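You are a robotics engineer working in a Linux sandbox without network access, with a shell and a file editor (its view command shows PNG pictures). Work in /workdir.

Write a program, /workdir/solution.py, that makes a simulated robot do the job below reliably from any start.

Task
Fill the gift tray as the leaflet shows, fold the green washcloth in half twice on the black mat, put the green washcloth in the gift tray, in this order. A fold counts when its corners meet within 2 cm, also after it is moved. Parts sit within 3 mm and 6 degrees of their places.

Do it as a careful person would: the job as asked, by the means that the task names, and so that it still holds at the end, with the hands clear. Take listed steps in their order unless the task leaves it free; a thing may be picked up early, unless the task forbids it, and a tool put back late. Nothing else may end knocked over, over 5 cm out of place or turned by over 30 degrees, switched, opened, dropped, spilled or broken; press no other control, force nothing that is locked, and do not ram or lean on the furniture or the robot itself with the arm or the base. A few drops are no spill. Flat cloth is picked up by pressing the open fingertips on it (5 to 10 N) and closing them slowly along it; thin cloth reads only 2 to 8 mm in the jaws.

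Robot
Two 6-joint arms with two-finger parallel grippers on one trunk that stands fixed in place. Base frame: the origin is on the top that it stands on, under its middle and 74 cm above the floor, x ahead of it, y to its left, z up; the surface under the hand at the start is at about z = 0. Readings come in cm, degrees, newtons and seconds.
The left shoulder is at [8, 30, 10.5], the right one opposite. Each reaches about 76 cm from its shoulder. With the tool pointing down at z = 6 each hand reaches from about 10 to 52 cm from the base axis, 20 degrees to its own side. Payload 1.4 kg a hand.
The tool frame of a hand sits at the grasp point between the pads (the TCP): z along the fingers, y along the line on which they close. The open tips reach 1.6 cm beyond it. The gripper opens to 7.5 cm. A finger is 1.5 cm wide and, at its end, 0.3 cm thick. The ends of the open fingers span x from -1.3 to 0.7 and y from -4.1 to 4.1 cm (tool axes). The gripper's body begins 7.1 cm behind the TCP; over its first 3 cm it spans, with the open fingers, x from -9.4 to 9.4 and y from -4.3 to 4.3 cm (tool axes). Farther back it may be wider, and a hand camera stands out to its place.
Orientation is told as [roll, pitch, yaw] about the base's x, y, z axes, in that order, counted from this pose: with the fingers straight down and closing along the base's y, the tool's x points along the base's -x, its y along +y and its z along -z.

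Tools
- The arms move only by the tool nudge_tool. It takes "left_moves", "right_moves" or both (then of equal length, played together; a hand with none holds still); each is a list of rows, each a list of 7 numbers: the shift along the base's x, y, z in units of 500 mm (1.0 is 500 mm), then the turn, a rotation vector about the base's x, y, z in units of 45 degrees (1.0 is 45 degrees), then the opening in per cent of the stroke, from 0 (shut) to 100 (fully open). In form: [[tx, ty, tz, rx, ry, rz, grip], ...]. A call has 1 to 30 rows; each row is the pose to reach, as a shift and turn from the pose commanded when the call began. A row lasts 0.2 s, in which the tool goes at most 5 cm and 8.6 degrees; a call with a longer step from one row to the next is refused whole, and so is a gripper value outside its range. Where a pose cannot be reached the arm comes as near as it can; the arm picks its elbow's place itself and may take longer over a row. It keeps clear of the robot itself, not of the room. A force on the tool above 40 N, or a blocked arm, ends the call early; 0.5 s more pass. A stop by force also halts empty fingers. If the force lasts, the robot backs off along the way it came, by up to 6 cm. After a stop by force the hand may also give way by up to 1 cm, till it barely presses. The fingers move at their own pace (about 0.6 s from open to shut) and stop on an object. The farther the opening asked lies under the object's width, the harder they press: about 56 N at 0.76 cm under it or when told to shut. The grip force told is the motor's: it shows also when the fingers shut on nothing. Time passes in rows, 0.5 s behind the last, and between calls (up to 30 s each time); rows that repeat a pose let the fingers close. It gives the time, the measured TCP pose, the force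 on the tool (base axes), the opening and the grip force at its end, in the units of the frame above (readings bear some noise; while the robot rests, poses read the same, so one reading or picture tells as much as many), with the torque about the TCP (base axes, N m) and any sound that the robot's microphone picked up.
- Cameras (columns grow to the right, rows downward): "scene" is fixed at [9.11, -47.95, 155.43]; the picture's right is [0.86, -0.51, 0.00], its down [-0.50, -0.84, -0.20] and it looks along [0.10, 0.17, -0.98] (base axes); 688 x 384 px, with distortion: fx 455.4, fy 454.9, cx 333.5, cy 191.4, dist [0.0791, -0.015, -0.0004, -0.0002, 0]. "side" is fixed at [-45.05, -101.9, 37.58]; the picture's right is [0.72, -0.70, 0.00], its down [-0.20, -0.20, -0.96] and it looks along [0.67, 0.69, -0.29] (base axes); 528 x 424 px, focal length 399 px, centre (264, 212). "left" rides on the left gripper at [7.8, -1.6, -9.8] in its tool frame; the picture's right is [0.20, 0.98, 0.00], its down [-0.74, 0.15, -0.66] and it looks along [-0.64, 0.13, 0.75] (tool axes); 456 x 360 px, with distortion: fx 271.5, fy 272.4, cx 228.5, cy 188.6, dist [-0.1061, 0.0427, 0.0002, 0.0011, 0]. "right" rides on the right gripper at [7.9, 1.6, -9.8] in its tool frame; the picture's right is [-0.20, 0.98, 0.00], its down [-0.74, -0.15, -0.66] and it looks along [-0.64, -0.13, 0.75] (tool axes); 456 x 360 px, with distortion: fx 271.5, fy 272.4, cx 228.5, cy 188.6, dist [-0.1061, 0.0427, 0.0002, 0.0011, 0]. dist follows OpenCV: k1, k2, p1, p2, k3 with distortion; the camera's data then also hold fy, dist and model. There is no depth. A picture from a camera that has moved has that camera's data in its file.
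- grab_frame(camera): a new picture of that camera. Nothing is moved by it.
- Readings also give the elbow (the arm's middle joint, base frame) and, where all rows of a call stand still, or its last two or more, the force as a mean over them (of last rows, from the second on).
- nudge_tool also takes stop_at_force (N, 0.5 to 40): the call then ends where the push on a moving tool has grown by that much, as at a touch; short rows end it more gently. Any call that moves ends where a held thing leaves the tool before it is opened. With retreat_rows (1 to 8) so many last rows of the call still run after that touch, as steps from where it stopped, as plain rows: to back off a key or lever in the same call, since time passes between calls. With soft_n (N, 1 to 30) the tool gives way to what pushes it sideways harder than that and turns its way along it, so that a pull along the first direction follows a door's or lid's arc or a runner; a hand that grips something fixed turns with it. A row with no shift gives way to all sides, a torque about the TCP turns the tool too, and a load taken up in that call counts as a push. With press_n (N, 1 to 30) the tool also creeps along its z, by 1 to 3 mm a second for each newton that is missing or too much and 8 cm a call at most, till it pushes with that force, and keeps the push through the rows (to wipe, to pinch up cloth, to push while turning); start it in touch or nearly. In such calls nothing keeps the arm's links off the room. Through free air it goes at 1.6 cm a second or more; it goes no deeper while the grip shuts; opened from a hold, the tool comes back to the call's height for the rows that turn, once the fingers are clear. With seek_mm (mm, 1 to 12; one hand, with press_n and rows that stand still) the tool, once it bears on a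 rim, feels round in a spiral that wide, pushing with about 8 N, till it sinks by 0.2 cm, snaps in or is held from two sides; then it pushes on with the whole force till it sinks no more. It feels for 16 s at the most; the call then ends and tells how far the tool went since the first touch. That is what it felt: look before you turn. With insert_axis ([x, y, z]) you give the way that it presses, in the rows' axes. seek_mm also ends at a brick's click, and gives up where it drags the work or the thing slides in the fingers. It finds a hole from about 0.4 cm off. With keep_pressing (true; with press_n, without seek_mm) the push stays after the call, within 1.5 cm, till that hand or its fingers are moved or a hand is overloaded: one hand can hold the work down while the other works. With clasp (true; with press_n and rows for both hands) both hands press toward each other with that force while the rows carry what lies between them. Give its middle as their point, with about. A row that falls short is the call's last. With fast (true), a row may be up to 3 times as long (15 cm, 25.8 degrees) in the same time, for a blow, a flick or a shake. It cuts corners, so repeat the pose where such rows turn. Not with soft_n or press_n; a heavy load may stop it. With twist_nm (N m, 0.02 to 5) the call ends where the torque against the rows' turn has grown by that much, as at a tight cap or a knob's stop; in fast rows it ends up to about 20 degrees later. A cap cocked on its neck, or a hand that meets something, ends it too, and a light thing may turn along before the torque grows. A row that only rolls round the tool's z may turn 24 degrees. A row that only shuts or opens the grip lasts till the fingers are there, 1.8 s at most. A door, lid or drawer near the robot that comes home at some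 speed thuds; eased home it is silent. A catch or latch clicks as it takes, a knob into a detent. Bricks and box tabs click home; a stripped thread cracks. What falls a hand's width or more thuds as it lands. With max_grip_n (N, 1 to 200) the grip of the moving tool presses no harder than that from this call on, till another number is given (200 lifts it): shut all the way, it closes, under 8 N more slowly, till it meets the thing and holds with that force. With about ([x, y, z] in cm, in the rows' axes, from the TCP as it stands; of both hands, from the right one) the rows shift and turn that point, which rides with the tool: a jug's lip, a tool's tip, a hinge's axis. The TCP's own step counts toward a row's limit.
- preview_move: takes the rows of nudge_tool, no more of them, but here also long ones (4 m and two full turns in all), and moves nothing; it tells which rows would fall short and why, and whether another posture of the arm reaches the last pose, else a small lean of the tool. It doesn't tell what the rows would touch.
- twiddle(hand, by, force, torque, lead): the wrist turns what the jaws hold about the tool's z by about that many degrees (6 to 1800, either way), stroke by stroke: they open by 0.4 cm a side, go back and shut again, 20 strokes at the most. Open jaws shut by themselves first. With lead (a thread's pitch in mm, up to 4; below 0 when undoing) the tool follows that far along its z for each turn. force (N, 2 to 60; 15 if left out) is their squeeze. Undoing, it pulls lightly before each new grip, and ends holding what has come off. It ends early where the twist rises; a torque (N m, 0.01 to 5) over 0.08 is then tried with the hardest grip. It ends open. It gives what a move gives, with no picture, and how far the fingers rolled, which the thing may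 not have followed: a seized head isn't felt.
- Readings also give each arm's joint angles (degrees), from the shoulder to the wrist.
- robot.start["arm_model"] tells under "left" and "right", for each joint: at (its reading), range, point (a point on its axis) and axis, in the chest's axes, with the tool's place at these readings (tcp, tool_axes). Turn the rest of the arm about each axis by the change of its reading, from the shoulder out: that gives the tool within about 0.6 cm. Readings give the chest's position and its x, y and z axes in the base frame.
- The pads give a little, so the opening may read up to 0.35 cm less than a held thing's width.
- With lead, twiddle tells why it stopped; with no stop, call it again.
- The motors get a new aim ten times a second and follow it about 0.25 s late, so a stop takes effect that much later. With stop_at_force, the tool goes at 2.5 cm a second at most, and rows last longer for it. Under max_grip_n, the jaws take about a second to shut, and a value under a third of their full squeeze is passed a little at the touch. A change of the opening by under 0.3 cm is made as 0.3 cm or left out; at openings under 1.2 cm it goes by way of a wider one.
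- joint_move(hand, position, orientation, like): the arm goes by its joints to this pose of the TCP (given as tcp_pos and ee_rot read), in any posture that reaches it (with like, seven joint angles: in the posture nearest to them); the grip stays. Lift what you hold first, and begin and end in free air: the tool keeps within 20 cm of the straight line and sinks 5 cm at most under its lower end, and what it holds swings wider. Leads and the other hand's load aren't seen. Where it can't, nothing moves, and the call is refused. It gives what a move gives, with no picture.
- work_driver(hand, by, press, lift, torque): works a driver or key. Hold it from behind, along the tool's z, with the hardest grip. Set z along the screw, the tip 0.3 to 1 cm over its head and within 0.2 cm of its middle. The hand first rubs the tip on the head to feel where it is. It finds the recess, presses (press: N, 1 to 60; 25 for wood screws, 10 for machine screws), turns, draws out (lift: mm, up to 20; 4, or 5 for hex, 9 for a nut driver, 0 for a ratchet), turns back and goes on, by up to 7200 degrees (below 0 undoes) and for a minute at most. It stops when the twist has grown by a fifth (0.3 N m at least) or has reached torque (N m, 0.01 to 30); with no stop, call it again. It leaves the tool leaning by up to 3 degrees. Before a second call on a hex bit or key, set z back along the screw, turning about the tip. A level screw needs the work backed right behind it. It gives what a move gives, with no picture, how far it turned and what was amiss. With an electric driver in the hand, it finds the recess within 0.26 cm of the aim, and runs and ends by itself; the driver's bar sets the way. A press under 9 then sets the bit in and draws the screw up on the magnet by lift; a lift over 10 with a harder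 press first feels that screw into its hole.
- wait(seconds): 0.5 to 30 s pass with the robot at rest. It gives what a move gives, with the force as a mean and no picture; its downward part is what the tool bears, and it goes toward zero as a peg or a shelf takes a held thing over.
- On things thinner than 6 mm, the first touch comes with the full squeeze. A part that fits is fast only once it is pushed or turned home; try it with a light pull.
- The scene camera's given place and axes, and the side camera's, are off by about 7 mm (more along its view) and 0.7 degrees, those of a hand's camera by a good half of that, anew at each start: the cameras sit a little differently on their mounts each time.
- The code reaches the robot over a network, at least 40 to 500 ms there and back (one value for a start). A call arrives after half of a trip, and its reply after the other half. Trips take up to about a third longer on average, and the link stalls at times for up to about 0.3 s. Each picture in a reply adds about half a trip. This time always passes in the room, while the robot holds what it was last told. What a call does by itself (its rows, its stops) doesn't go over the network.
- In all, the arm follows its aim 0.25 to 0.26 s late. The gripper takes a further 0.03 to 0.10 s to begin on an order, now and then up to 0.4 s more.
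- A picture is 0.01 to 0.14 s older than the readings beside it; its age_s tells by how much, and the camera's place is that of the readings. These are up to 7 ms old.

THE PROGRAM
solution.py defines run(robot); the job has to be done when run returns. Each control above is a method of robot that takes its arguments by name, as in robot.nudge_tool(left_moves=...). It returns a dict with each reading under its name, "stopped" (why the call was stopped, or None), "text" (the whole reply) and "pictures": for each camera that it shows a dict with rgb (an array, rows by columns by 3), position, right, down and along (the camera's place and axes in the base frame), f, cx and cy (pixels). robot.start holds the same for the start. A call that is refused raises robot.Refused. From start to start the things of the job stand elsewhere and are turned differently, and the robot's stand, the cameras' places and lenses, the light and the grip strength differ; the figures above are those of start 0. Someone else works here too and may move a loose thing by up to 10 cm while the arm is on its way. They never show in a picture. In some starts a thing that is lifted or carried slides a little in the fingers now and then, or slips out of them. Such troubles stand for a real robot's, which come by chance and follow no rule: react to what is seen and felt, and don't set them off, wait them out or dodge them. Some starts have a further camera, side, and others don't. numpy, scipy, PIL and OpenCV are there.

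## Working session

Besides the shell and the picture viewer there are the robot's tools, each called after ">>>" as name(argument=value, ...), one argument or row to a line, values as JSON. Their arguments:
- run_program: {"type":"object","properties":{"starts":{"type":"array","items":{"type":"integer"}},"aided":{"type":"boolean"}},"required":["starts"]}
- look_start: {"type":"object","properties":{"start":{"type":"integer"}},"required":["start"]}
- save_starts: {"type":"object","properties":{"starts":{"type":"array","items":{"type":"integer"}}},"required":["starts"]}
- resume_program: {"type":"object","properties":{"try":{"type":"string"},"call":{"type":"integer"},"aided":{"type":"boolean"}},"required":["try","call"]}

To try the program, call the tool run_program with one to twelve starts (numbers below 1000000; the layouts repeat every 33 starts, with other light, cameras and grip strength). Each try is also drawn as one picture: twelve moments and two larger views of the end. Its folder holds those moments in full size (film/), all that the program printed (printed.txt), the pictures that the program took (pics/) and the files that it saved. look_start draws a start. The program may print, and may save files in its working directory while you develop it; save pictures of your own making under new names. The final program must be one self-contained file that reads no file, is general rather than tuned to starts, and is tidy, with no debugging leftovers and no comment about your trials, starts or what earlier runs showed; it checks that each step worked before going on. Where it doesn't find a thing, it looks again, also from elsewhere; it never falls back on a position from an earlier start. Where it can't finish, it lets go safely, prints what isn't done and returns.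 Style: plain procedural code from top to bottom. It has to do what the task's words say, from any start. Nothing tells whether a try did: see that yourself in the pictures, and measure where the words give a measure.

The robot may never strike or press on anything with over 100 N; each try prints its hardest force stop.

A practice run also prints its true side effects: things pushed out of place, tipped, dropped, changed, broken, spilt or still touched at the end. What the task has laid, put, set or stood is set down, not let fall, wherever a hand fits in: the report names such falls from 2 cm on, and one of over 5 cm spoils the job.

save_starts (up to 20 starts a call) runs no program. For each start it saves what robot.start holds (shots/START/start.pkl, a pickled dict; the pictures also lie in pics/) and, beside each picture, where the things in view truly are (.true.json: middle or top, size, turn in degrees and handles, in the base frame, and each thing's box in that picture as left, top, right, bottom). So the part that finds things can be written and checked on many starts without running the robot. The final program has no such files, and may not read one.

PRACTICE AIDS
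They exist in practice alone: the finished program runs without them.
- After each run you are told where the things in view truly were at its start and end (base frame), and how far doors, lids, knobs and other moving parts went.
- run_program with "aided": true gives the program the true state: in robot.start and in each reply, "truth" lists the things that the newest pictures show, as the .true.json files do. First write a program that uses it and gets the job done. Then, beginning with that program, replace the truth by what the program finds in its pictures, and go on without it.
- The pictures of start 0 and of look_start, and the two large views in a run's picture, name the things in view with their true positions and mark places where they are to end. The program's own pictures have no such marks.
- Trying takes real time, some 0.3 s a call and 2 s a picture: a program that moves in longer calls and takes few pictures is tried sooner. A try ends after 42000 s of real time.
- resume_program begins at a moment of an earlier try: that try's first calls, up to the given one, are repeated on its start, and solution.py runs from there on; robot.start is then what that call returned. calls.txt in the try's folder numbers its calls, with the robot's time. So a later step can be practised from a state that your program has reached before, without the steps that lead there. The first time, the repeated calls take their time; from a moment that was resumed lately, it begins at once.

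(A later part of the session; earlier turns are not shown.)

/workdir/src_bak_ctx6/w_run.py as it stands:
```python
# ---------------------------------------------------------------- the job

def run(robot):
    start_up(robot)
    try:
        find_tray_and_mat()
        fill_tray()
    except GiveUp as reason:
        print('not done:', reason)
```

```bash
cd /workdir && cat src/c_motion.py src/d_find.py
```

```text
# ---------------------------------------------------------------- keeping clear

def hand_balls(hand, opening):
    """The hand as balls (x, y, z, radius) in the tool's frame."""
    balls = []
    for z, back, thick in ((1.6, -0.6, 0.3), (0.4, -1.5, 0.5), (-0.8, -2.4, 0.7), (-2, -3.3, 1.0),
                           (-3.4, -5.2, 1.5), (-4.8, -9.4, 2.1), (-7, -9.4, 2.2)):
        for x in np.linspace(back, 0.8, int(2.5 - back / 1.5)):
            balls += [[x, side * (opening / 2 + y), z, 0] for side in (1, -1) for y in (0, thick)]
    balls += [[x, y, -7.6, 1.3] for x in (-8, -4.4, -1) for y in (-4, 0, 4)]
    balls += [[-4.4, 0, z, 3.3] for z in (-10, -13, -16.5)]
    camera = state.mount[hand][:3, 3]
    balls += [[*point, 0.7] for point in np.linspace([-1, 0, -11], camera, 4, endpoint=False)]
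    return np.array(balls + [[*camera, 1.9]])


def to_post(points, foot, radius, height, axis=UP):
    along = (points - foot) @ axis
    out = np.linalg.norm(points - foot - along[..., None] * axis, axis=-1) - radius
    above = abs(along - height / 2) - height / 2
    return np.hypot(np.maximum(out, 0), np.maximum(above, 0)) + np.minimum(np.maximum(out, above), 0)


def to_box(points, pose, size):
    beyond = abs((points - pose[:3, 3]) @ pose[:3, :3]) - np.asarray(size) / 2
    return np.linalg.norm(np.maximum(beyond, 0), axis=-1) + np.minimum(beyond.max(-1), 0)


def to_rod(points, first, last, radius):
    along = (last - first)[..., None, :]
    offset = points - first[..., None, :]
    share = np.clip((offset * along).sum(-1) / (along ** 2).sum(-1), 0, 1)
    return np.linalg.norm(offset - share[..., None] * along, axis=-1) - radius


def clearance(hand, poses, opening, skip=(), load=None):
    """The least distance from the arm, and from what it holds, to the things around."""
    joints = joints_of(hand, poses)
    shoulder, elbow, wrist, centre = arm_points(hand, joints)
    balls = hand_balls(hand, opening)
    if load is not None:
        balls = np.vstack([balls, load])
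    forward = tilted(arm_plane(joints[..., 0])[0], joints[..., 1:4].sum(-1) + ELBOW_OFFSET - np.pi / 2)
    arm = np.stack([centre + 6.5 * forward, wrist, (2 * wrist + elbow) / 3, (wrist + 2 * elbow) / 3], -2)
    own = apply(poses, balls[:, :3])
    points, radii = np.concatenate([own, arm], -2), np.r_[balls[:, 3], [4.2] * 4]
    away = [to_post(points, np.zeros(3), MAST_RADIUS, 150)]
    away += [to_post(points, part.foot, SIZES[part.kind][0],
                     SIZES[part.kind][1] + WICK * (part.kind in CANDLES), part.axis)
             for part in state.parts if not any(part is other for other in skip)]
    boxes = {name: to_box(points, *box) for name, box in obstacles().items()}
    boxes['tray'] = np.maximum(boxes['tray'], -to_box(points, *bay_box()))
    away += [distances for name, distances in boxes.items() if name not in skip]
    itself = np.minimum(to_rod(own, shoulder, elbow, 4.0), to_post(own, state.base[hand] * [1, 1, 0], 5.0, 13))
    return np.minimum((np.min(away, 0) - radii).min(-1), (itself - balls[:, 3]).min(-1))


def bay_box():
    """The free room over the floor of the tray's bay."""
    return flat_pose(known('tray')) @ make_pose(BAY_CENTRE, np.eye(3)), BAY_SIZE


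def obstacles():
    boxes = {'tray': (shifted(flat_pose(known('tray')), UP * TRAY_SIZE[2] / 2), TRAY_SIZE)}
    for hand, base in state.base.items():
        boxes[hand + ' foot'] = make_pose(base * [1, 1, 0], np.eye(3)), FOOT_SIZE
    if state.leaflet is not None:
        boxes['leaflet'] = state.leaflet @ make_pose(LEAFLET_SIZE * [0.5, 0, -0.45], np.eye(3)), LEAFLET_SIZE
    return boxes


# ---------------------------------------------------------------- moving

def between(first, last, count):
    """Evenly spaced poses after the first, up to the last."""
    shares = np.arange(1, count + 1)[:, None] / count
    turns = Rotation.from_rotvec(shares * turn_between(first, last), degrees=True).as_matrix()
    return make_pose(first[:3, 3] + shares * (last[:3, 3] - first[:3, 3]), turns @ first[:3, :3])


def eased(hand, poses):
    """The poses, tipped outward or inward by as little as brings them within reach."""
    poses = np.array(poses)
    leans = np.radians(sorted(np.arange(-30, 70), key=abs))
    for k in np.flatnonzero(~reachable(hand, poses)):
        sideways = arm_plane(joints_of(hand, poses[k])[0])[1]
        turns = Rotation.from_rotvec(-leans[:, None] * sideways).as_matrix()
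        options = make_pose(poses[k, :3, 3], turns @ poses[k, :3, :3])
        poses[k] = options[reachable(hand, options).argmax()]
    return poses


def follow(paths, step=3.5):
    """Moves the hands together through their lists of poses; returns why it stopped, if so."""
    reads = {hand: np.concatenate([[read_pose(hand)], pose_from(hand, read_joints(hand, np.array(path)))])
             for hand, path in paths.items()}
    sizes = np.max([np.maximum(np.linalg.norm(np.diff(read[:, :3, 3], axis=0), axis=1) / step,
                               np.linalg.norm(turn_between(read[:-1], read[1:]), axis=1) / 7.5)
                    for read in reads.values()], 0)
    counts = np.maximum(np.ceil(sizes), 1).astype(int)
    dense = {hand: np.concatenate([read[:1]] + [between(*leg) for leg in zip(read, read[1:], counts)])
             for hand, read in reads.items()}
    for first in range(0, counts.sum(), 30):
        rows = {hand: rows_for(poses[first], poses[first + 1:first + 31], state.opening[hand])
                for hand, poses in dense.items()}
        if nudge(rows):
            break
    return state.reading['stopped']


def rows_for(origin, poses, openings):
    grips = np.clip(np.broadcast_to(openings, len(poses)) / OPEN * 100, 0, 100)
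    return np.column_stack([(poses[:, :3, 3] - origin[:3, 3]) / 50, turn_between(origin, poses) / 45, grips])


def nudge(rows, **options):
    moves = {hand + '_moves': np.round(table, 5).tolist() for hand, table in rows.items()}
    state.reading = state.robot.nudge_tool(**moves, **options)
    return state.reading['stopped']


def grip(hands, openings, **options):
    """Works the fingers through these openings while the hands stand still."""
    state.opening.update({hand: openings[-1] for hand in hands})
    still = np.tile(np.eye(4), (len(openings), 1, 1))
    return nudge({hand: rows_for(np.eye(4), still, np.array(openings)) for hand in hands}, **options)


def press_down(hands, force, rows, **options):
    """Lets the hands sink till they bear with this force, for the time of so many rows."""
    still = np.tile(np.eye(4), (rows, 1, 1))
    return nudge({hand: rows_for(np.eye(4), still, state.opening[hand]) for hand in hands},
                 press_n=force, insert_axis=DOWN, **options)


def settle(goals, within):
    """Makes up for the joints' sag and friction till the hands are this near to their goals."""
    for _ in range(3):
        off = {hand: [goal] for hand, goal in goals.items()
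               if np.linalg.norm(hand_pose(hand)[:3, 3] - goal[:3, 3]) > within
               or np.linalg.norm(turn_between(hand_pose(hand), goal)) > 1}
        if not off:
            break
        follow(off)


def aim(view, pose):
    """The goal that brings the hand to a pose that was measured in its latest picture."""
    return hand_pose(view.camera) @ np.linalg.inv(tool_in(view)) @ pose


def swing_path(hand, first, last, height):
    """Up to this height, round the arm's base with the arm drawn in, and down to the last pose."""
    raised = eased(hand, [shifted(pose, UP * max(height - pose[2, 3], 0)) for pose in (first, last)])
    joints = joints_of(hand, raised)
    offsets = raised[:, :3, 3] - state.base[hand]
    polar = np.column_stack([np.hypot(offsets[:, 0], offsets[:, 1]),
                             np.arctan2(offsets[:, 1], offsets[:, 0]), raised[:, 2, 3]])
    radius, angle, level = np.linspace(*polar, 61).T
    radius = radius.min() + (radius - radius.min()) ** 3 / max(np.ptp(radius), 0.01) ** 2
    places = (state.base[hand] + radius[:, None] * arm_plane(angle)[0]) * [1, 1, 0] + level[:, None] * UP
    across = make_pose(places, pose_from(hand, np.linspace(*joints, 61))[:, :3, :3])
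    legs = [np.concatenate([[first], between(first, raised[0], 15)]), across,
            np.concatenate([raised[1:], between(raised[1], last, 15)])]
    return [eased(hand, leg) for leg in legs]


def thinned(leg):
    """As few of a fine path's poses as make rows of a brisk length."""
    lengths = np.maximum(np.linalg.norm(np.diff(leg[:, :3, 3], axis=0), axis=1) / 3.0,
                         np.linalg.norm(turn_between(leg[:-1], leg[1:]), axis=1) / 6.3)
    gone = np.r_[0, np.cumsum(lengths)]
    marks = np.linspace(0, gone[-1], int(np.ceil(gone[-1] - 0.02)) + 1)[1:]
    return list(leg[abs(gone - marks[:, None]).argmin(1)])


def plan_travel(hand, goal, lowest, load):
    """A way to the goal at the lowest height that keeps clear of everything."""
    here, opening = hand_pose(hand), state.opening[hand]
    ends = clearance(hand, np.array([here, goal]), opening, load=load)
    needs = min(ends[0] - 0.3, 1.0), min(ends.min() + 1.0, 1.8), min(ends[1] - 0.3, 1.0)
    best_room, best = -np.inf, None
    for height in np.arange(max(min(here[2, 3], goal[2, 3], 25), lowest), 26, 1.5):
        legs = swing_path(hand, here, goal, height)
        room = min(clearance(hand, leg, opening, load=load).min() - need for leg, need in zip(legs, needs))
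        if room > best_room + 0.05:
            best_room, best = room, legs
        if room >= 0:
            break
    up, across, down = (thinned(leg) for leg in best)
    return up + up[-1:] + across + (across[-1:] if down else []) + down + [goal]


def travel(goals, opening=None, load=None):
    """Takes one or both hands through free air to their goals, or till the load slips out."""
    if opening is not None:
        state.opening.update({hand: opening for hand in goals})
    for lowest in (0, 18):
        paths = {hand: plan_travel(hand, goal, lowest, load) for hand, goal in goals.items()}
        length = max(len(path) for path in paths.values())
        stopped = follow({hand: path + path[-1:] * (length - len(path)) for hand, path in paths.items()})
        if not stopped or load is not None and 'held' in stopped:
            return
    raise GiveUp("something is in the arm's way")


def heading(hand, point):
    """Yaw in degrees of the way from the arm's base to the point."""
    offset = np.asarray(point)[..., :2] - state.base[hand][:2]
    return np.degrees(np.arctan2(offset[..., 1], offset[..., 0]))


# ---------------------------------------------------------------- finding things

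def paint(view, name):
    """How much each pixel has the colour of this thing, from 0 to 1."""
    middle, spread, palest, deepest, darkest = COLOURS[name]
    hue, saturation, value = np.moveaxis(view.hsv, -1, 0)
    margins = [(spread - abs((hue - middle + 180) % 360 - 180)) / 4, 2.5 * (saturation / palest - 1),
               (deepest - saturation) / 0.06, (value - darkest) / 0.06]
    return np.clip(np.min(margins, 0) + 0.5, 0, 1).astype(np.float32)


def table_grid(step):
    return np.stack(np.meshgrid(np.arange(TABLE_BACK, 80, step), np.arange(-100, 90, step), 0.0,
                                indexing='ij'), -1)[:, :, 0]


def find_patch(views, name, size):
    """Where a rectangle of this colour and size most likely lies: x, y and turn."""
    grid = table_grid(0.5)
    seen = np.max([sample(paint(view, name) * (1 - view.hidden), pixels_of(view, grid + UP * size[2]))
                   for view in views], 0)
    offsets = np.stack(np.meshgrid(*[np.arange(-25, 25.1, 0.5)] * 2, 0.0, indexing='ij'), -1)[:, :, 0]
    best_score, best = 0.0, None
    for turn in np.radians(np.arange(-20, 21, 4)):
        beyond = (abs(apply(flat_pose([0, 0, -turn]), offsets)) - np.asarray(size) / 2)[..., :2].max(-1)
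        inside, around = beyond < 0, (beyond > 0) & (beyond < 3)
        score = cv2.filter2D(seen, -1, inside / inside.sum() - 0.5 * around / around.sum(),
                             borderType=cv2.BORDER_CONSTANT) - 0.1 * abs(turn)
        if score.max() > best_score:
            best_score, best = score.max(), np.r_[grid.reshape(-1, 3)[score.argmax(), :2], turn]
    return best if best_score > 0.3 else None


def box_corners(pose, size):
    signs = np.array([[x, y, z] for x in (-1, 1) for y in (-1, 1) for z in (-1, 1)])
    return apply(pose, signs * np.asarray(size) / 2)


def covered_by(view, points, margin=0):
    mask = np.zeros_like(view.hidden)
    seen = apply(np.linalg.inv(view.pose), points)
    if (seen[:, 2] > 1).any():
        cover(mask, view, np.maximum(seen, [-np.inf, -np.inf, 1]), margin)
    return mask


def silhouette(kind, foot, axis, eye, count, sunk=0.0, whole_rim=False):
    """Points round a part's outline as seen from the eye, with the outline's direction and
    the direction out of it. Feet may be given for many places at once."""
    radius, height = SIZES[kind]
    along = ((eye - foot) @ axis)[..., None]
    radial = eye - foot - along * axis
    towards = unit(radial + 1e-6)
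    sideways = np.cross(axis, towards)
    graze = np.arccos(np.minimum(radius / np.linalg.norm(radial, axis=-1, keepdims=True), 0.999))
    shares = np.linspace(-1, 1, 2 * count + 1)[1::2]
    pieces, wall = [], (height - sunk) * (0.35 if kind == 'glass' else 1.0)
    for level, end, facing in ((sunk, -1, along < 0), (height, 1, along > height)):
        angles = np.where(facing, np.pi + shares * (np.pi - graze), shares * graze)
        pieces.append((angles, np.full(count, level), np.full(count, end)))
    if whole_rim:
        pieces.append((shares * graze, np.full(count, height), np.full(count, 1e-3)))
    for side in (1, -1):
        pieces.append((side * graze + 0 * shares[::2], sunk + wall * (shares[::2] + 1) / 2, 0 * shares[::2]))
    angles, levels, ends = (np.concatenate(column, -1)[..., None] for column in zip(*pieces))
    outward = np.cos(angles) * towards[..., None, :] + np.sin(angles) * sideways[..., None, :]
    radii = radius - ROUNDING * (kind == 'glass') * (ends > 0)
    return (foot[..., None, :] + radii * outward + levels * axis,
            np.where(ends == 0, axis, np.cross(axis, outward)), outward + ends * axis)


def part_hull(part, spare=0.0):
    radius, height = SIZES[part.kind]
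    first = unit(np.cross(part.axis, [0.3, 0.9, 0.1]))
    angles = np.linspace(0, 2 * np.pi, 12, endpoint=False)[:, None]
    ring = (radius * 1.02 + spare) * (np.cos(angles) * first + np.sin(angles) * np.cross(part.axis, first))
    return np.vstack([part.foot + ring + level * part.axis for level in (-spare, height + spare)])


def without(view, parts):
    """The view with these parts counted as hiding what lies behind them."""
    masks = [view.hidden] + [covered_by(view, part_hull(part, 0.1), 2) for part in parts]
    return SimpleNamespace(**{**vars(view), 'hidden': np.max(masks, 0)})


def evidence_of(view, kind):
    """The picture as two layers: this kind's colour, and where that colour says anything."""
    own = paint(view, kind)
    unclear = view.hidden | covered_by(view, box_corners(*obstacles()['tray']), 2) * (paint(view, 'wood') > 0.2)
    if state.leaflet is not None:
        unclear = unclear | covered_by(view, apply(state.leaflet, (CORNER_SIGNS + [1, 0, 0]) * LEAFLET_SIZE / 2))
    others = np.max([paint(view, other) for other in SIZES if other not in (kind, 'cream')], 0)
    clear = (1 - unclear) * (1 - others * (1 - own))
    return np.dstack([own * clear, clear]).astype(np.float32)


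def likeness(view, evidence, kind, feet, axis):
    """How well a part at each of these places explains the picture, and how much of it shows."""
    rim = silhouette(kind, feet, axis, view.pose[:3, 3], 8)[0]
    middle = feet[:, None] + axis * SIZES[kind][1] / 2
    core, inner, close, outer = (sample(evidence, pixels_of(view, middle + scale * (rim - middle))).mean(1)
                                 for scale in (0.4, 0.85, 1.2, 1.5))
    inside, outside = (core + 2 * inner) / 3, (close + outer) / 2
    return inside[:, 0] / (inside[:, 1] + 0.1) - outside[:, 0] / (outside[:, 1] + 0.05), inside[:, 1]


def nearby(foot, reach, count=9):
    steps = np.linspace(-reach, reach, count)
    return foot + np.stack(np.meshgrid(steps, steps, 0.0), -1).reshape(-1, 3)


def blur_of(view, foot):
    """How far off a place on the table may be that is read from this view."""
    offset = view.pose[:3, 3] - foot
    return 0.1 + 0.012 * (offset @ offset) / max(offset[2] - 3, 1)


def upright(kind, foot, blur):
    return SimpleNamespace(kind=kind, foot=foot, axis=UP, blur=blur, loose=True)


def standing_ways(doubt):
    return np.diag([doubt, doubt, 0.3, 0.015, 0.015, 0])[:5]


def standing_parts(view, evidence, kind):
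    """The upright parts of this kind on the table; only those with a part's outline are sure."""
    feet = table_grid(1.0).reshape(-1, 3)
    feet = feet[(np.linalg.norm((feet - state.base['right'])[:, :2], axis=1) < REACH)
                & (to_box(feet, *obstacles()['tray']) > 1.5)]
    feet = feet[sample(evidence, pixels_of(view, feet + UP * SIZES[kind][1] / 2)[:, None])[:, 0, 0] > 0.1]
    scores = likeness(view, evidence, kind, feet, UP)[0] if len(feet) else np.zeros(0)
    found = []
    while scores.max(initial=0) > 0.4:
        close = nearby(feet[scores.argmax()], 1.0)
        fine, shown = likeness(view, evidence, kind, close, UP)
        best = fine > fine.max() - 0.02
        foot = close[best].mean(0)
        blur = blur_of(view, foot) * (0.9 / max(min(shown[best].mean(), fine.max(), 0.9), 0.1)) ** 2
        if fine.max() > 0.65 and shown[best].mean() > 0.55 and blur < 2.5:
            found.append(upright(kind, foot, blur))
            if blur < SURE and fit_part(view, found[-1], standing_ways(0.3 + blur / 2)) is None:
                found[-1].blur = SURE
        scores[np.linalg.norm(feet - foot, axis=1) < 4.5] = 0
    return found


def forget(part):
    state.parts = [other for other in state.parts if other is not part]


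def remember(part):
    """Lists the part in place of whatever was thought to be there."""
    state.parts = [other for other in state.parts if np.linalg.norm(other.foot - part.foot) > 3.8
                   or not other.loose] + [part]


def notice(view):
    """Brings the list of loose parts up to date with this picture."""
    for kind in SIZES:
        evidence = evidence_of(view, kind)
        for part in [part for part in state.parts if part.kind == kind and part.loose]:
            if blur_of(view, part.foot) < 1.5:
                scores, shown = likeness(view, evidence, kind, nearby(part.foot, 2.0), part.axis)
                if scores.max() < 0.3 and np.median(shown) > 0.7:
                    forget(part)
        for new in standing_parts(view, evidence, kind):
            same = [part for part in state.parts if np.linalg.norm(part.foot - new.foot) < 3.8]
            if not same:
                state.parts.append(new)
            elif same[0].kind == kind and same[0].loose and (
                    new.blur < same[0].blur or np.linalg.norm(same[0].foot - new.foot) > 3 * new.blur):
                vars(same[0]).update(vars(new))


def notice_in_bay(view, kind):
    """Looks for a part on the bay's floor by its outline, as a glass has the wood's colour."""
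    feet = on_tray(BAY_CENTRE + nearby(np.zeros(3), 6, 3))
    fits = [fit_part(view, upright(kind, foot, 0.3), standing_ways(2.0)) for foot in feet]
    evidence = evidence_of(view, kind)
    for part in sorted(filter(None, fits), key=lambda part: part.share):
        coloured = kind == 'glass' or likeness(view, evidence, kind, part.foot[None], UP)[0][0] > 0.5
        if coloured and to_box(part.foot, *bay_box()) < -1.5 and abs(part.foot[2] - BAY_CENTRE[2]) < 0.8:
            remember(part)


def colourful(view):
    """The picture as brightness, redness and yellowness, with shadows played down."""
    red, green, blue = np.moveaxis(view.rgb, -1, 0)
    grey = cv2.GaussianBlur((red + green + blue) / 3, (0, 0), 1) + 20
    return np.dstack([0.3 * (red + green + blue) / 3, 150 * (red - green) / grey, 150 * (green - blue) / grey])


def fit_part(view, part, ways, sunk=0.0):
    """The part as its outline in this picture shows it, or None if the outline is not there.

    Each of the ways is a shift and a turn about its top by which the part may well be off.
    """
    into_camera = np.linalg.inv(view.pose)
    height = SIZES[part.kind][1]

    def place(values):
        axis = small_pose(values @ ways)[:3, :3] @ part.axis
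        return part.foot + height * (part.axis - axis) + values @ ways[:, :3], axis

    def outline_with(tints):
        def outline_for(values):
            rows = silhouette(part.kind, *place(values), view.pose[:3, 3], 30, sunk, part.kind == 'glass')
            return placed(into_camera, np.stack([*rows, np.broadcast_to(tints, rows[0].shape)], 1))
        return outline_for

    image = colourful(view)
    soft = cv2.GaussianBlur(image, (0, 0), 1.2)
    plain, zero = outline_with(BRIGHTER), np.zeros(len(ways))
    draws = np.random.default_rng(0).normal(size=(3000, len(ways)))
    values = zero
    for spread in (1.2, 0.3):
        pixels, across = in_picture(view, plain(values))
        effect = np.stack([project(view, plain(values + step)[:, 0]) - pixels for step in 0.01 * np.eye(len(ways))], -1)
        tried = pixels + np.moveaxis(effect @ draws.T * spread / 0.01, -1, 0)
        steps = sample(soft, tried + 1.5 * across) - sample(soft, tried - 1.5 * across)
        counts = in_sight(view, tried) & ((steps[..., 1] < 0) | (part.kind != 'glass'))
        scores = (np.minimum(np.linalg.norm(steps, axis=-1) / 15, 1) * counts).sum(1)
        options = values + spread * draws
        values = options[(scores - (options ** 2).sum(1)).argmax()]
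    pixels, across = in_picture(view, plain(values))
    tints = unit(sample(soft, pixels + 2.5 * across) - sample(soft, pixels - 2.5 * across))
    fit = fit_outline(view, outline_with(tints), zero, np.eye(len(ways)), (2.5, 2, 2),
                      image=image, start=values)
    if fit.count < 30 or fit.share < 0.6:
        return None
    foot, axis = place(fit.values)
    return SimpleNamespace(**{**vars(part), 'foot': foot, 'axis': axis, 'share': fit.share})
```

```bash
cd /workdir && cat src/e_survey.py src/f_parts.py src/w_run.py
```

```text
# ---------------------------------------------------------------- looking round

def on_tray(points):
    return apply(flat_pose(known('tray')), points)


def on_mat(points):
    return apply(flat_pose(known('mat')), points)


def from_mat(points):
    return apply(np.linalg.inv(flat_pose(known('mat'))), points)


def in_tray(point):
    return bool(to_box(point, *obstacles()['tray']) < 0.5)


def tray_yaw():
    return np.degrees(known('tray')[2])


def look_from(hand, pose):
    """Takes the open hand to this pose, or near it, and returns its picture."""
    travel({hand: eased(hand, [pose])[0]}, OPEN)
    view = look(hand)
    view.registered = register(view)
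    return view


def find_tray_and_mat():
    views = [make_view(camera, picture) for camera, picture in state.reading['pictures'].items()]
    for view in views:
        if view.camera in SIDE:
            register_fingers(view)
    views = [view for view in views if view.camera == 'scene']
    for yaw in (45, -30, 0, None):
        places = find_patch(views, 'wood', TRAY_SIZE), find_patch(views, 'cloth', CLOTH_SIZE)
        if all(place is not None for place in places):
            state.estimate[SLOT['tray']], state.estimate[SLOT['mat']] = places
            register(views[0])
            return
        if yaw is None:
            raise GiveUp('the tray or the washcloth is not to be seen')
        travel({hand: tool_pose(state.base[hand] + 22 * arm_plane(np.radians(yaw * side))[0] + 6 * UP,
                                yaw * side, 15) for hand, side in SIDE.items()})
        views = [look('scene')] + [look(hand) for hand in SIDE] + views[1:]


def read_leaflet(view):
    """Finds the leaflet by its drawing of the tray from above; returns the candles, far to near."""
    sheet = small_pose([0, 0, 0, 0, -LEAFLET_SLOPE, 0])
    ring = np.array([[x, y, 0] for x in (-1, 0, 1) for y in (-1, 0, 1) if x or y])
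    marks = np.vstack([RECESSES * [1, 1, 0], ring * [10, 8, 0] + [0, 4, 0], ring * [14.2, 16.2, 0]])
    marks = apply(sheet, DRAWING_CENTRE + DRAWING_SCALE * marks)
    wood, *colours = (cv2.GaussianBlur(paint(view, name), (0, 0), 2) * (1 - view.hidden)
                      for name in ('wood',) + CANDLES)
    places = on_tray(nearby(np.array([35.0, 0, 0]), 25, 141))
    best_score, order = 0.0, None
    for turn in known('tray')[2] + np.radians(np.arange(-10, 11, 5)):
        pixels = pixels_of(view, places[:, None] + apply(flat_pose([0, 0, turn]), marks))
        discs, brown = sample(np.dstack(colours), pixels[:, :4]), sample(wood, pixels[:, 4:])
        for ranks in permutations(range(4)):
            matches = discs[:, range(4), ranks]
            scores = brown[:, :8].mean(1) - brown[:, 8:].mean(1) + matches.mean(1)
            best = scores.argmax()
            if scores[best] > best_score:
                best_score, sure = scores[best], scores[best] > 1 and np.sort(matches[best])[1] > 0.3
                order, place = [CANDLES[rank] for rank in ranks], np.r_[places[best, :2], turn]
    if order is None or not sure:
        return None
    drawing = sheet @ make_pose(DRAWING_CENTRE, np.eye(3))
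    outline = placed(drawing, box_edge(TRAY_SIZE * [DRAWING_SCALE, DRAWING_SCALE, 0], UP, LESS_BROWN))
    fit = fit_outline(view, lambda values: placed(np.linalg.inv(view.pose) @ flat_pose(values), outline),
                      place, np.diag(np.square(PLACE_DOUBT)), (8, 5, 3, 2))
    state.leaflet = flat_pose(fit.values) @ sheet
    return order


def study_tray():
    """Calibrates the right hand over the tray and reads the leaflet behind it."""
    order = None
    for count, (place, yaw, lean) in enumerate([([-4, -3, 13], 35, 5), ([-3, -7, 14], -5, 18), ([0, -3, 12], -45, 8),
                                                ([2, -7, 15], 5, 22), ([-6, -9, 13], -10, 15), ([3, -3, 13], -20, 25)]):
        view = look_from('right', tool_pose(on_tray(place), tray_yaw() + yaw, lean))
        if view.registered:
            order = order or read_leaflet(view)
        if order and count >= 2:
            return order
    raise GiveUp('the leaflet cannot be read')


def vantage(spot, turn=0.0):
    """A pose from which the right hand's camera sees this spot on the table well."""
    yaw = heading('right', spot)
    distance = np.linalg.norm((spot - state.base['right'])[:2])
    place = state.base['right'] * [1, 1, 0] + np.clip(distance - 4, 19, 53) * arm_plane(np.radians(yaw))[0]
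    return tool_pose(place + 13 * UP, yaw + turn, np.interp(distance, [15, 25, 45, 60], [-12, 0, 5, 25]))


def beside_tray(spot, left=-9):
    return spot[0] > TABLE_BACK and -44 < apply(np.linalg.inv(flat_pose(known('tray'))), spot)[1] < left


def ring_spots(first):
    """Spots on rings round the right arm, from this angle on."""
    rings = [radius * arm_plane(np.radians(np.arange(first, 131, min(24, 800 / radius))[::way]))[0]
             for radius, way in ((34, -1), (17, 1), (50, -1), (62, 1))]
    return np.vstack(rings) + state.base['right'] * [1, 1, 0]


def loose_parts(kind):
    return [part for part in state.parts if part.kind == kind and part.loose and part.blur < SURE]


def search(kinds, near=None):
    """Looks round till parts of all these kinds have been seen from close by."""
    spots = [spot for spot in ring_spots(-130) if beside_tray(spot)]
    spots += [spot for spot in ring_spots(-121) if beside_tray(spot, 15)]
    if near is not None:
        spots = [near, on_tray(BAY_CENTRE)] + sorted(spots, key=lambda spot: np.linalg.norm(spot - near))
    visited = []
    while True:
        missing = [kind for kind in kinds if len(loose_parts(kind)) < kinds.count(kind)]
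        hints = [part.foot for part in state.parts if part.kind in missing and part.blur >= SURE
                 and beside_tray(part.foot, 15) and all(np.linalg.norm(part.foot - spot) > 3 for spot in visited)]
        if not missing or not spots:
            return not missing
        visited.append(hints[0] if hints else spots.pop(0))
        poses = eased('right', [vantage(visited[-1], turn) for turn in (0, 25, -25)])
        free = clearance('right', poses, OPEN) > 1.0
        if free.any():
            view = look_from('right', poses[free.argmax()])
            notice(view)
            if near is not None and in_tray(visited[-1]) and not loose_parts(missing[0]):
                notice_in_bay(view, missing[0])


# ---------------------------------------------------------------- glasses and candles

def moved(part, pose):
    return SimpleNamespace(**{**vars(part), 'foot': apply(pose, part.foot), 'axis': pose[:3, :3] @ part.axis})


def backed_off(poses, distance=4.5):
    return shifted(poses, -distance * poses[..., :3, 2])


def opening_for(part):
    return 2 * SIZES[part.kind][0] + 1.5


def room_at(poses, part, skip=()):
    """The clearance of the hand on its way in to each of these poses; none if out of reach."""
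    ways = np.array([backed_off(poses, distance) for distance in (0, 2, 4.5)])
    room = clearance('right', ways.reshape(-1, 4, 4), opening_for(part),
                     (part, *skip) + ('tray',) * in_tray(part.foot)).reshape(3, -1)
    return np.where(reachable('right', ways).all(0), room.min(0), -np.inf)


def best_grasp(part, skip=(), turn=0):
    """The most upright pose with room to grip the part, and its cost; infinite if there is none."""
    yaws, leans = (grid.ravel() for grid in np.meshgrid(np.arange(-100, 101, 10), np.arange(-11, 54, 4)))
    poses = tool_pose(part.foot + UP * GRIP_HEIGHT[part.kind], heading('right', part.foot) + yaws, leans)
    room = room_at(poses, part, skip)
    costs = ((leans - 5) / 12) ** 2 + ((yaws - turn) / 50) ** 2 + 5 * np.maximum(1.6 - room, 0)
    costs[room <= 0.5] = np.inf
    return poses[costs.argmin()], costs.min()


def holds(part):
    return abs(finger_gap('right') - 2 * SIZES[part.kind][0]) < 0.7


def close_in(part, turn):
    """Brings the open hand in front of the part; returns its picture, the part and the grasp."""
    for _ in range(4):
        grasp, cost = best_grasp(part, turn=turn)
        if cost == np.inf:
            break
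        planned = part.foot
        travel({'right': backed_off(grasp)}, opening_for(part))
        view = look('right')
        register(view)
        seen = fit_part(view, part, standing_ways(0.5 + part.blur))
        notice(view)
        if seen is None:
            forget(part)
            break
        part = seen
        remember(part)
        grasp = shifted(grasp, part.foot - planned)
        log('close_in', part.kind, planned, part.foot - planned, '%.2f' % part.share)
        if np.linalg.norm(part.foot - planned) < 1.8 and room_at(grasp[None], part)[0] > 0.2:
            return view, part, grasp
    return None


def take(part, turn):
    """Grips the part; returns it in the tool's frame, or None if that came to nothing."""
    found = close_in(part, turn)
    if found is None:
        return None
    view, part, grasp = found
    goal = aim(view, grasp)
    follow({'right': [backed_off(goal, 3.6), backed_off(goal, 3.6), goal]}, step=1.2)
    settle({'right': goal}, 0.25)
    grip(['right'], [0.0] * 3, max_grip_n=30)
    forget(part)
    if not holds(part):
        let_go_of(part)
        return None
    held = moved(part, np.linalg.inv(grasp @ np.linalg.inv(goal) @ hand_pose('right')))
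    held.foot[1], held.axis = 0.0, unit(held.axis * [1, 0, 1])
    return see_held(held)[1]


def let_go_of(part):
    grip(['right'], [opening_for(part)] * 2)
    follow({'right': eased('right', [backed_off(hand_pose('right'))])}, step=1.5)


def holding_poses(held, foot, yaws):
    """Poses of the hand, facing these ways, in which the held part is upright on this spot."""
    facing = tool_pose(np.zeros(3), yaws)[..., :3, :3]
    across = np.cross(held.axis, [0, 0, -1])
    upright = Rotation.from_rotvec(unit(across) * np.arccos(np.clip(-held.axis[2], -1, 1))).as_matrix()
    return make_pose(foot - facing @ upright @ held.foot, facing @ upright)


def load_of(held):
    return np.column_stack([part_hull(held), np.zeros(24)])


def see_held(held):
    """Measures the held part and the tray in one picture; returns the view and the part anew."""
    view = look('right')
    tool = tool_in(view)
    for shift, turn in ((0.2, 0.02), (0.6, 0.1)):
        ways = np.diag([shift, 0.03, shift, 0.01, turn, 0])[:5] @ np.kron(np.eye(2), tool[:3, :3].T)
        seen = fit_part(view, moved(held, tool), ways)
        log('  held', seen and (moved(seen, np.linalg.inv(tool)).foot, moved(seen, np.linalg.inv(tool)).axis * 57.3, round(float(seen.share), 2)))
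        if seen is not None:
            held = moved(seen, np.linalg.inv(tool))
            break
    view = without(view, [moved(held, tool)])
    register(view)
    return view, held


def bring(held, spot, hover, yaw):
    """Brings the held part upright over this spot of the tray; returns it and its height there."""
    travel({'right': holding_poses(held, on_tray(spot) + UP * (hover + 1.5), yaw)}, load=load_of(held))
    for count in range(5):
        if not holds(held):
            return None
        view, held = see_held(held)
        over, part = on_tray(spot) + UP * hover, moved(held, tool_in(view))
        miss = part.foot - over
        log('bring', held.kind, 'miss', miss, 'axis', part.axis[:2] * 57.3, 'reg %.2f %d' % (view.fit.share, view.fit.count))
        if count == 4 or count and np.linalg.norm(miss[:2]) < 0.12 and np.linalg.norm(part.axis[:2]) < 0.04:
            return held, hover + miss[2]
        follow({'right': [aim(view, holding_poses(held, over, yaw))]}, step=1.0)


def lower(depth, **options):
    """Lowers the held part till it bears on something; returns how much of the depth is left."""
    before = hand_pose('right')[2, 3]
    press_down(['right'], 5, int(6 + 3.2 * depth), **options)
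    return depth - (before - hand_pose('right')[2, 3])


def shows_at(kind, spot, sunk):
    """Looks whether a part of this kind stands upright on this spot of the tray; returns it if so."""
    part = upright(kind, on_tray(spot), 0.0)
    remember(part)
    for turn in (None, 0, 30):
        if turn is not None:
            travel({'right': eased('right', [vantage(part.foot, turn)])[0]}, OPEN)
        view = look('right')
        register(view)
        part.foot = on_tray(spot)
        seen = fit_part(view, part, standing_ways(0.2), sunk)
        log('placed', kind, seen and (seen.foot - part.foot, seen.axis[:2] * 57.3, round(float(seen.share), 2)))
        if seen is not None and (abs(seen.foot - part.foot) < [1.2, 1.2, 0.7]).all():
            return part
    forget(part)
    return None


def set_down(held, spot, sunk, yaw):
    """Stands the held part on this spot of the tray, so far below a rim; returns it if it is there."""
    for attempt in range(4):
        brought = bring(held, spot, sunk + 0.5, yaw)
        if brought is None:
            break
        held, depth = brought
        left = lower(depth)
        log('lowered', held.kind, 'depth %.2f left %.2f' % (depth, left))
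        if left > 0.6 and attempt:
            left = lower(left, seek_mm=4)
            log('sought', 'left %.2f' % left)
        state.doubt[SLOT['tray'], SLOT['tray']] += np.square([0.15, 0.15, 0.007])
        if left < 0.6 or not sunk:
            break
    else:
        park(held)
        return None
    over_spot = np.linalg.norm((hand_pose('right')[:3, 3] - on_tray(spot))[:2]) < 4
    let_go_of(held)
    return shows_at(held.kind, spot, sunk) if over_spot else None


def park(held):
    """Stands the held part in the tray's bay, where there is most room for the hand."""
    spots = np.array([BAY_CENTRE + [x, y, 0] for x in (-6, 0, 6) for y in (-3, 4)])
    costs = []
    for spot in spots:
        yaws = heading('right', on_tray(spot)) + np.arange(-40, 41, 10)
        room = np.minimum(room_at(holding_poses(held, on_tray(spot), yaws), held, ('tray',)),
                          min([np.linalg.norm(part.foot - on_tray(spot)) - 5.5 for part in state.parts] + [2]))
        costs += [(np.linalg.norm(spot - BAY_CENTRE) / 20 + abs(yaw - yaws[4]) / 200 - free, tuple(spot), yaw)
                  for yaw, free in zip(yaws, room)]
    _, spot, yaw = min(costs)
    set_down(held, np.array(spot), 0.0, yaw)


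def next_to_move(kind):
    """The part of this kind that is easiest to take, or else one that is in its way."""
    parts = loose_parts(kind)
    costs = [best_grasp(part)[1] - 100 * in_tray(part.foot) for part in parts]
    if min(costs) < np.inf:
        return parts[np.argmin(costs)]
    others = sorted((part for part in state.parts if part.loose), key=lambda part: best_grasp(part)[1])
    for count in range(1, len(others)):
        for group in combinations(others, count):
            if best_grasp(group[0])[1] < np.inf and any(best_grasp(part, group)[1] < np.inf for part in parts):
                return group[0]
    raise GiveUp(f'there is no room to take the {kind}')


def seat(kind, recess):
    """Puts a part of this kind into the recess, or into the glass that stands there."""
    spot = RECESSES[recess] * [1, 1, 0] + UP * SEAT_HEIGHT[kind]
    rim = TRAY_SIZE[2] if kind == 'glass' else SEAT_HEIGHT['glass'] + SIZES['glass'][1]
    near, turns = None, [0, 0, 40, -40, 80, -80]
    for _ in range(12):
        if not search([kind], near):
            break
        part = next_to_move(kind)
        near, held = part.foot, take(part, turns[0])
        log('took', part.kind, held is not None)
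        if held is None:
            turns = turns[1:] + turns[:1]
            continue
        yaws = tray_yaw() + np.array([0, 10, -10, 20, -20])
        room = room_at(holding_poses(held, on_tray(spot), yaws), held, ('tray',))
        if held.kind != kind or held.axis[2] > -np.cos(np.radians(19)) or room.max() < 0.1:
            park(held)
            continue
        placed_part = set_down(held, spot, rim - spot[2], yaws[np.minimum(room, 0.4).argmax()])
        if placed_part is not None:
            placed_part.loose = False
            state.seated[recess] = placed_part
            return
    raise GiveUp(f'the {kind} is not in its place')


def fill_tray():
    order = study_tray()
    search(['glass'] * len(RECESSES) + order)
    for kinds in (['glass'] * len(RECESSES), order):
        for recess, kind in enumerate(kinds):
            seat(kind, recess)


# ---------------------------------------------------------------- the job

def clear_hands():
    """Sets down whatever a hand still holds, and takes both hands back to where they began."""
    for hand in SIDE:
        if state.opening[hand] == 0:
            if finger_gap(hand) > 0.12:
                press_down([hand], 5, 30)
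            grip([hand], [min(finger_gap(hand) + 1.5, OPEN)] * 2)
            follow({hand: eased(hand, [backed_off(hand_pose(hand), 7)])}, step=2)
    for hand in sorted(SIDE, key=at_rest):
        travel({hand: state.home[hand]}, OPEN)


def run(robot):
    start_up(robot)
    to_do = ['fill the gift tray', 'fold the washcloth', 'fold it again', 'put it in the tray']
    try:
        find_tray_and_mat()
        fill_tray()
        to_do.pop(0)
        corners = first_fold(see_cloth(on_mat(CORNER_SIGNS * CLOTH_SIZE / 2 + UP * MAT_SIZE[2]), 1))
        to_do.pop(0)
        corners = second_fold(corners)
        to_do.pop(0)
        put_in_tray(corners)
        print('Done: the tray is filled and the folded washcloth lies in it.')
    except (GiveUp, robot.Refused) as reason:
        print(f'Not done: {", ".join(to_do)} ({reason}).')
    try:
        clear_hands()
    except (GiveUp, robot.Refused) as reason:
        print(f'Not done: clear the hands ({reason}).')
```

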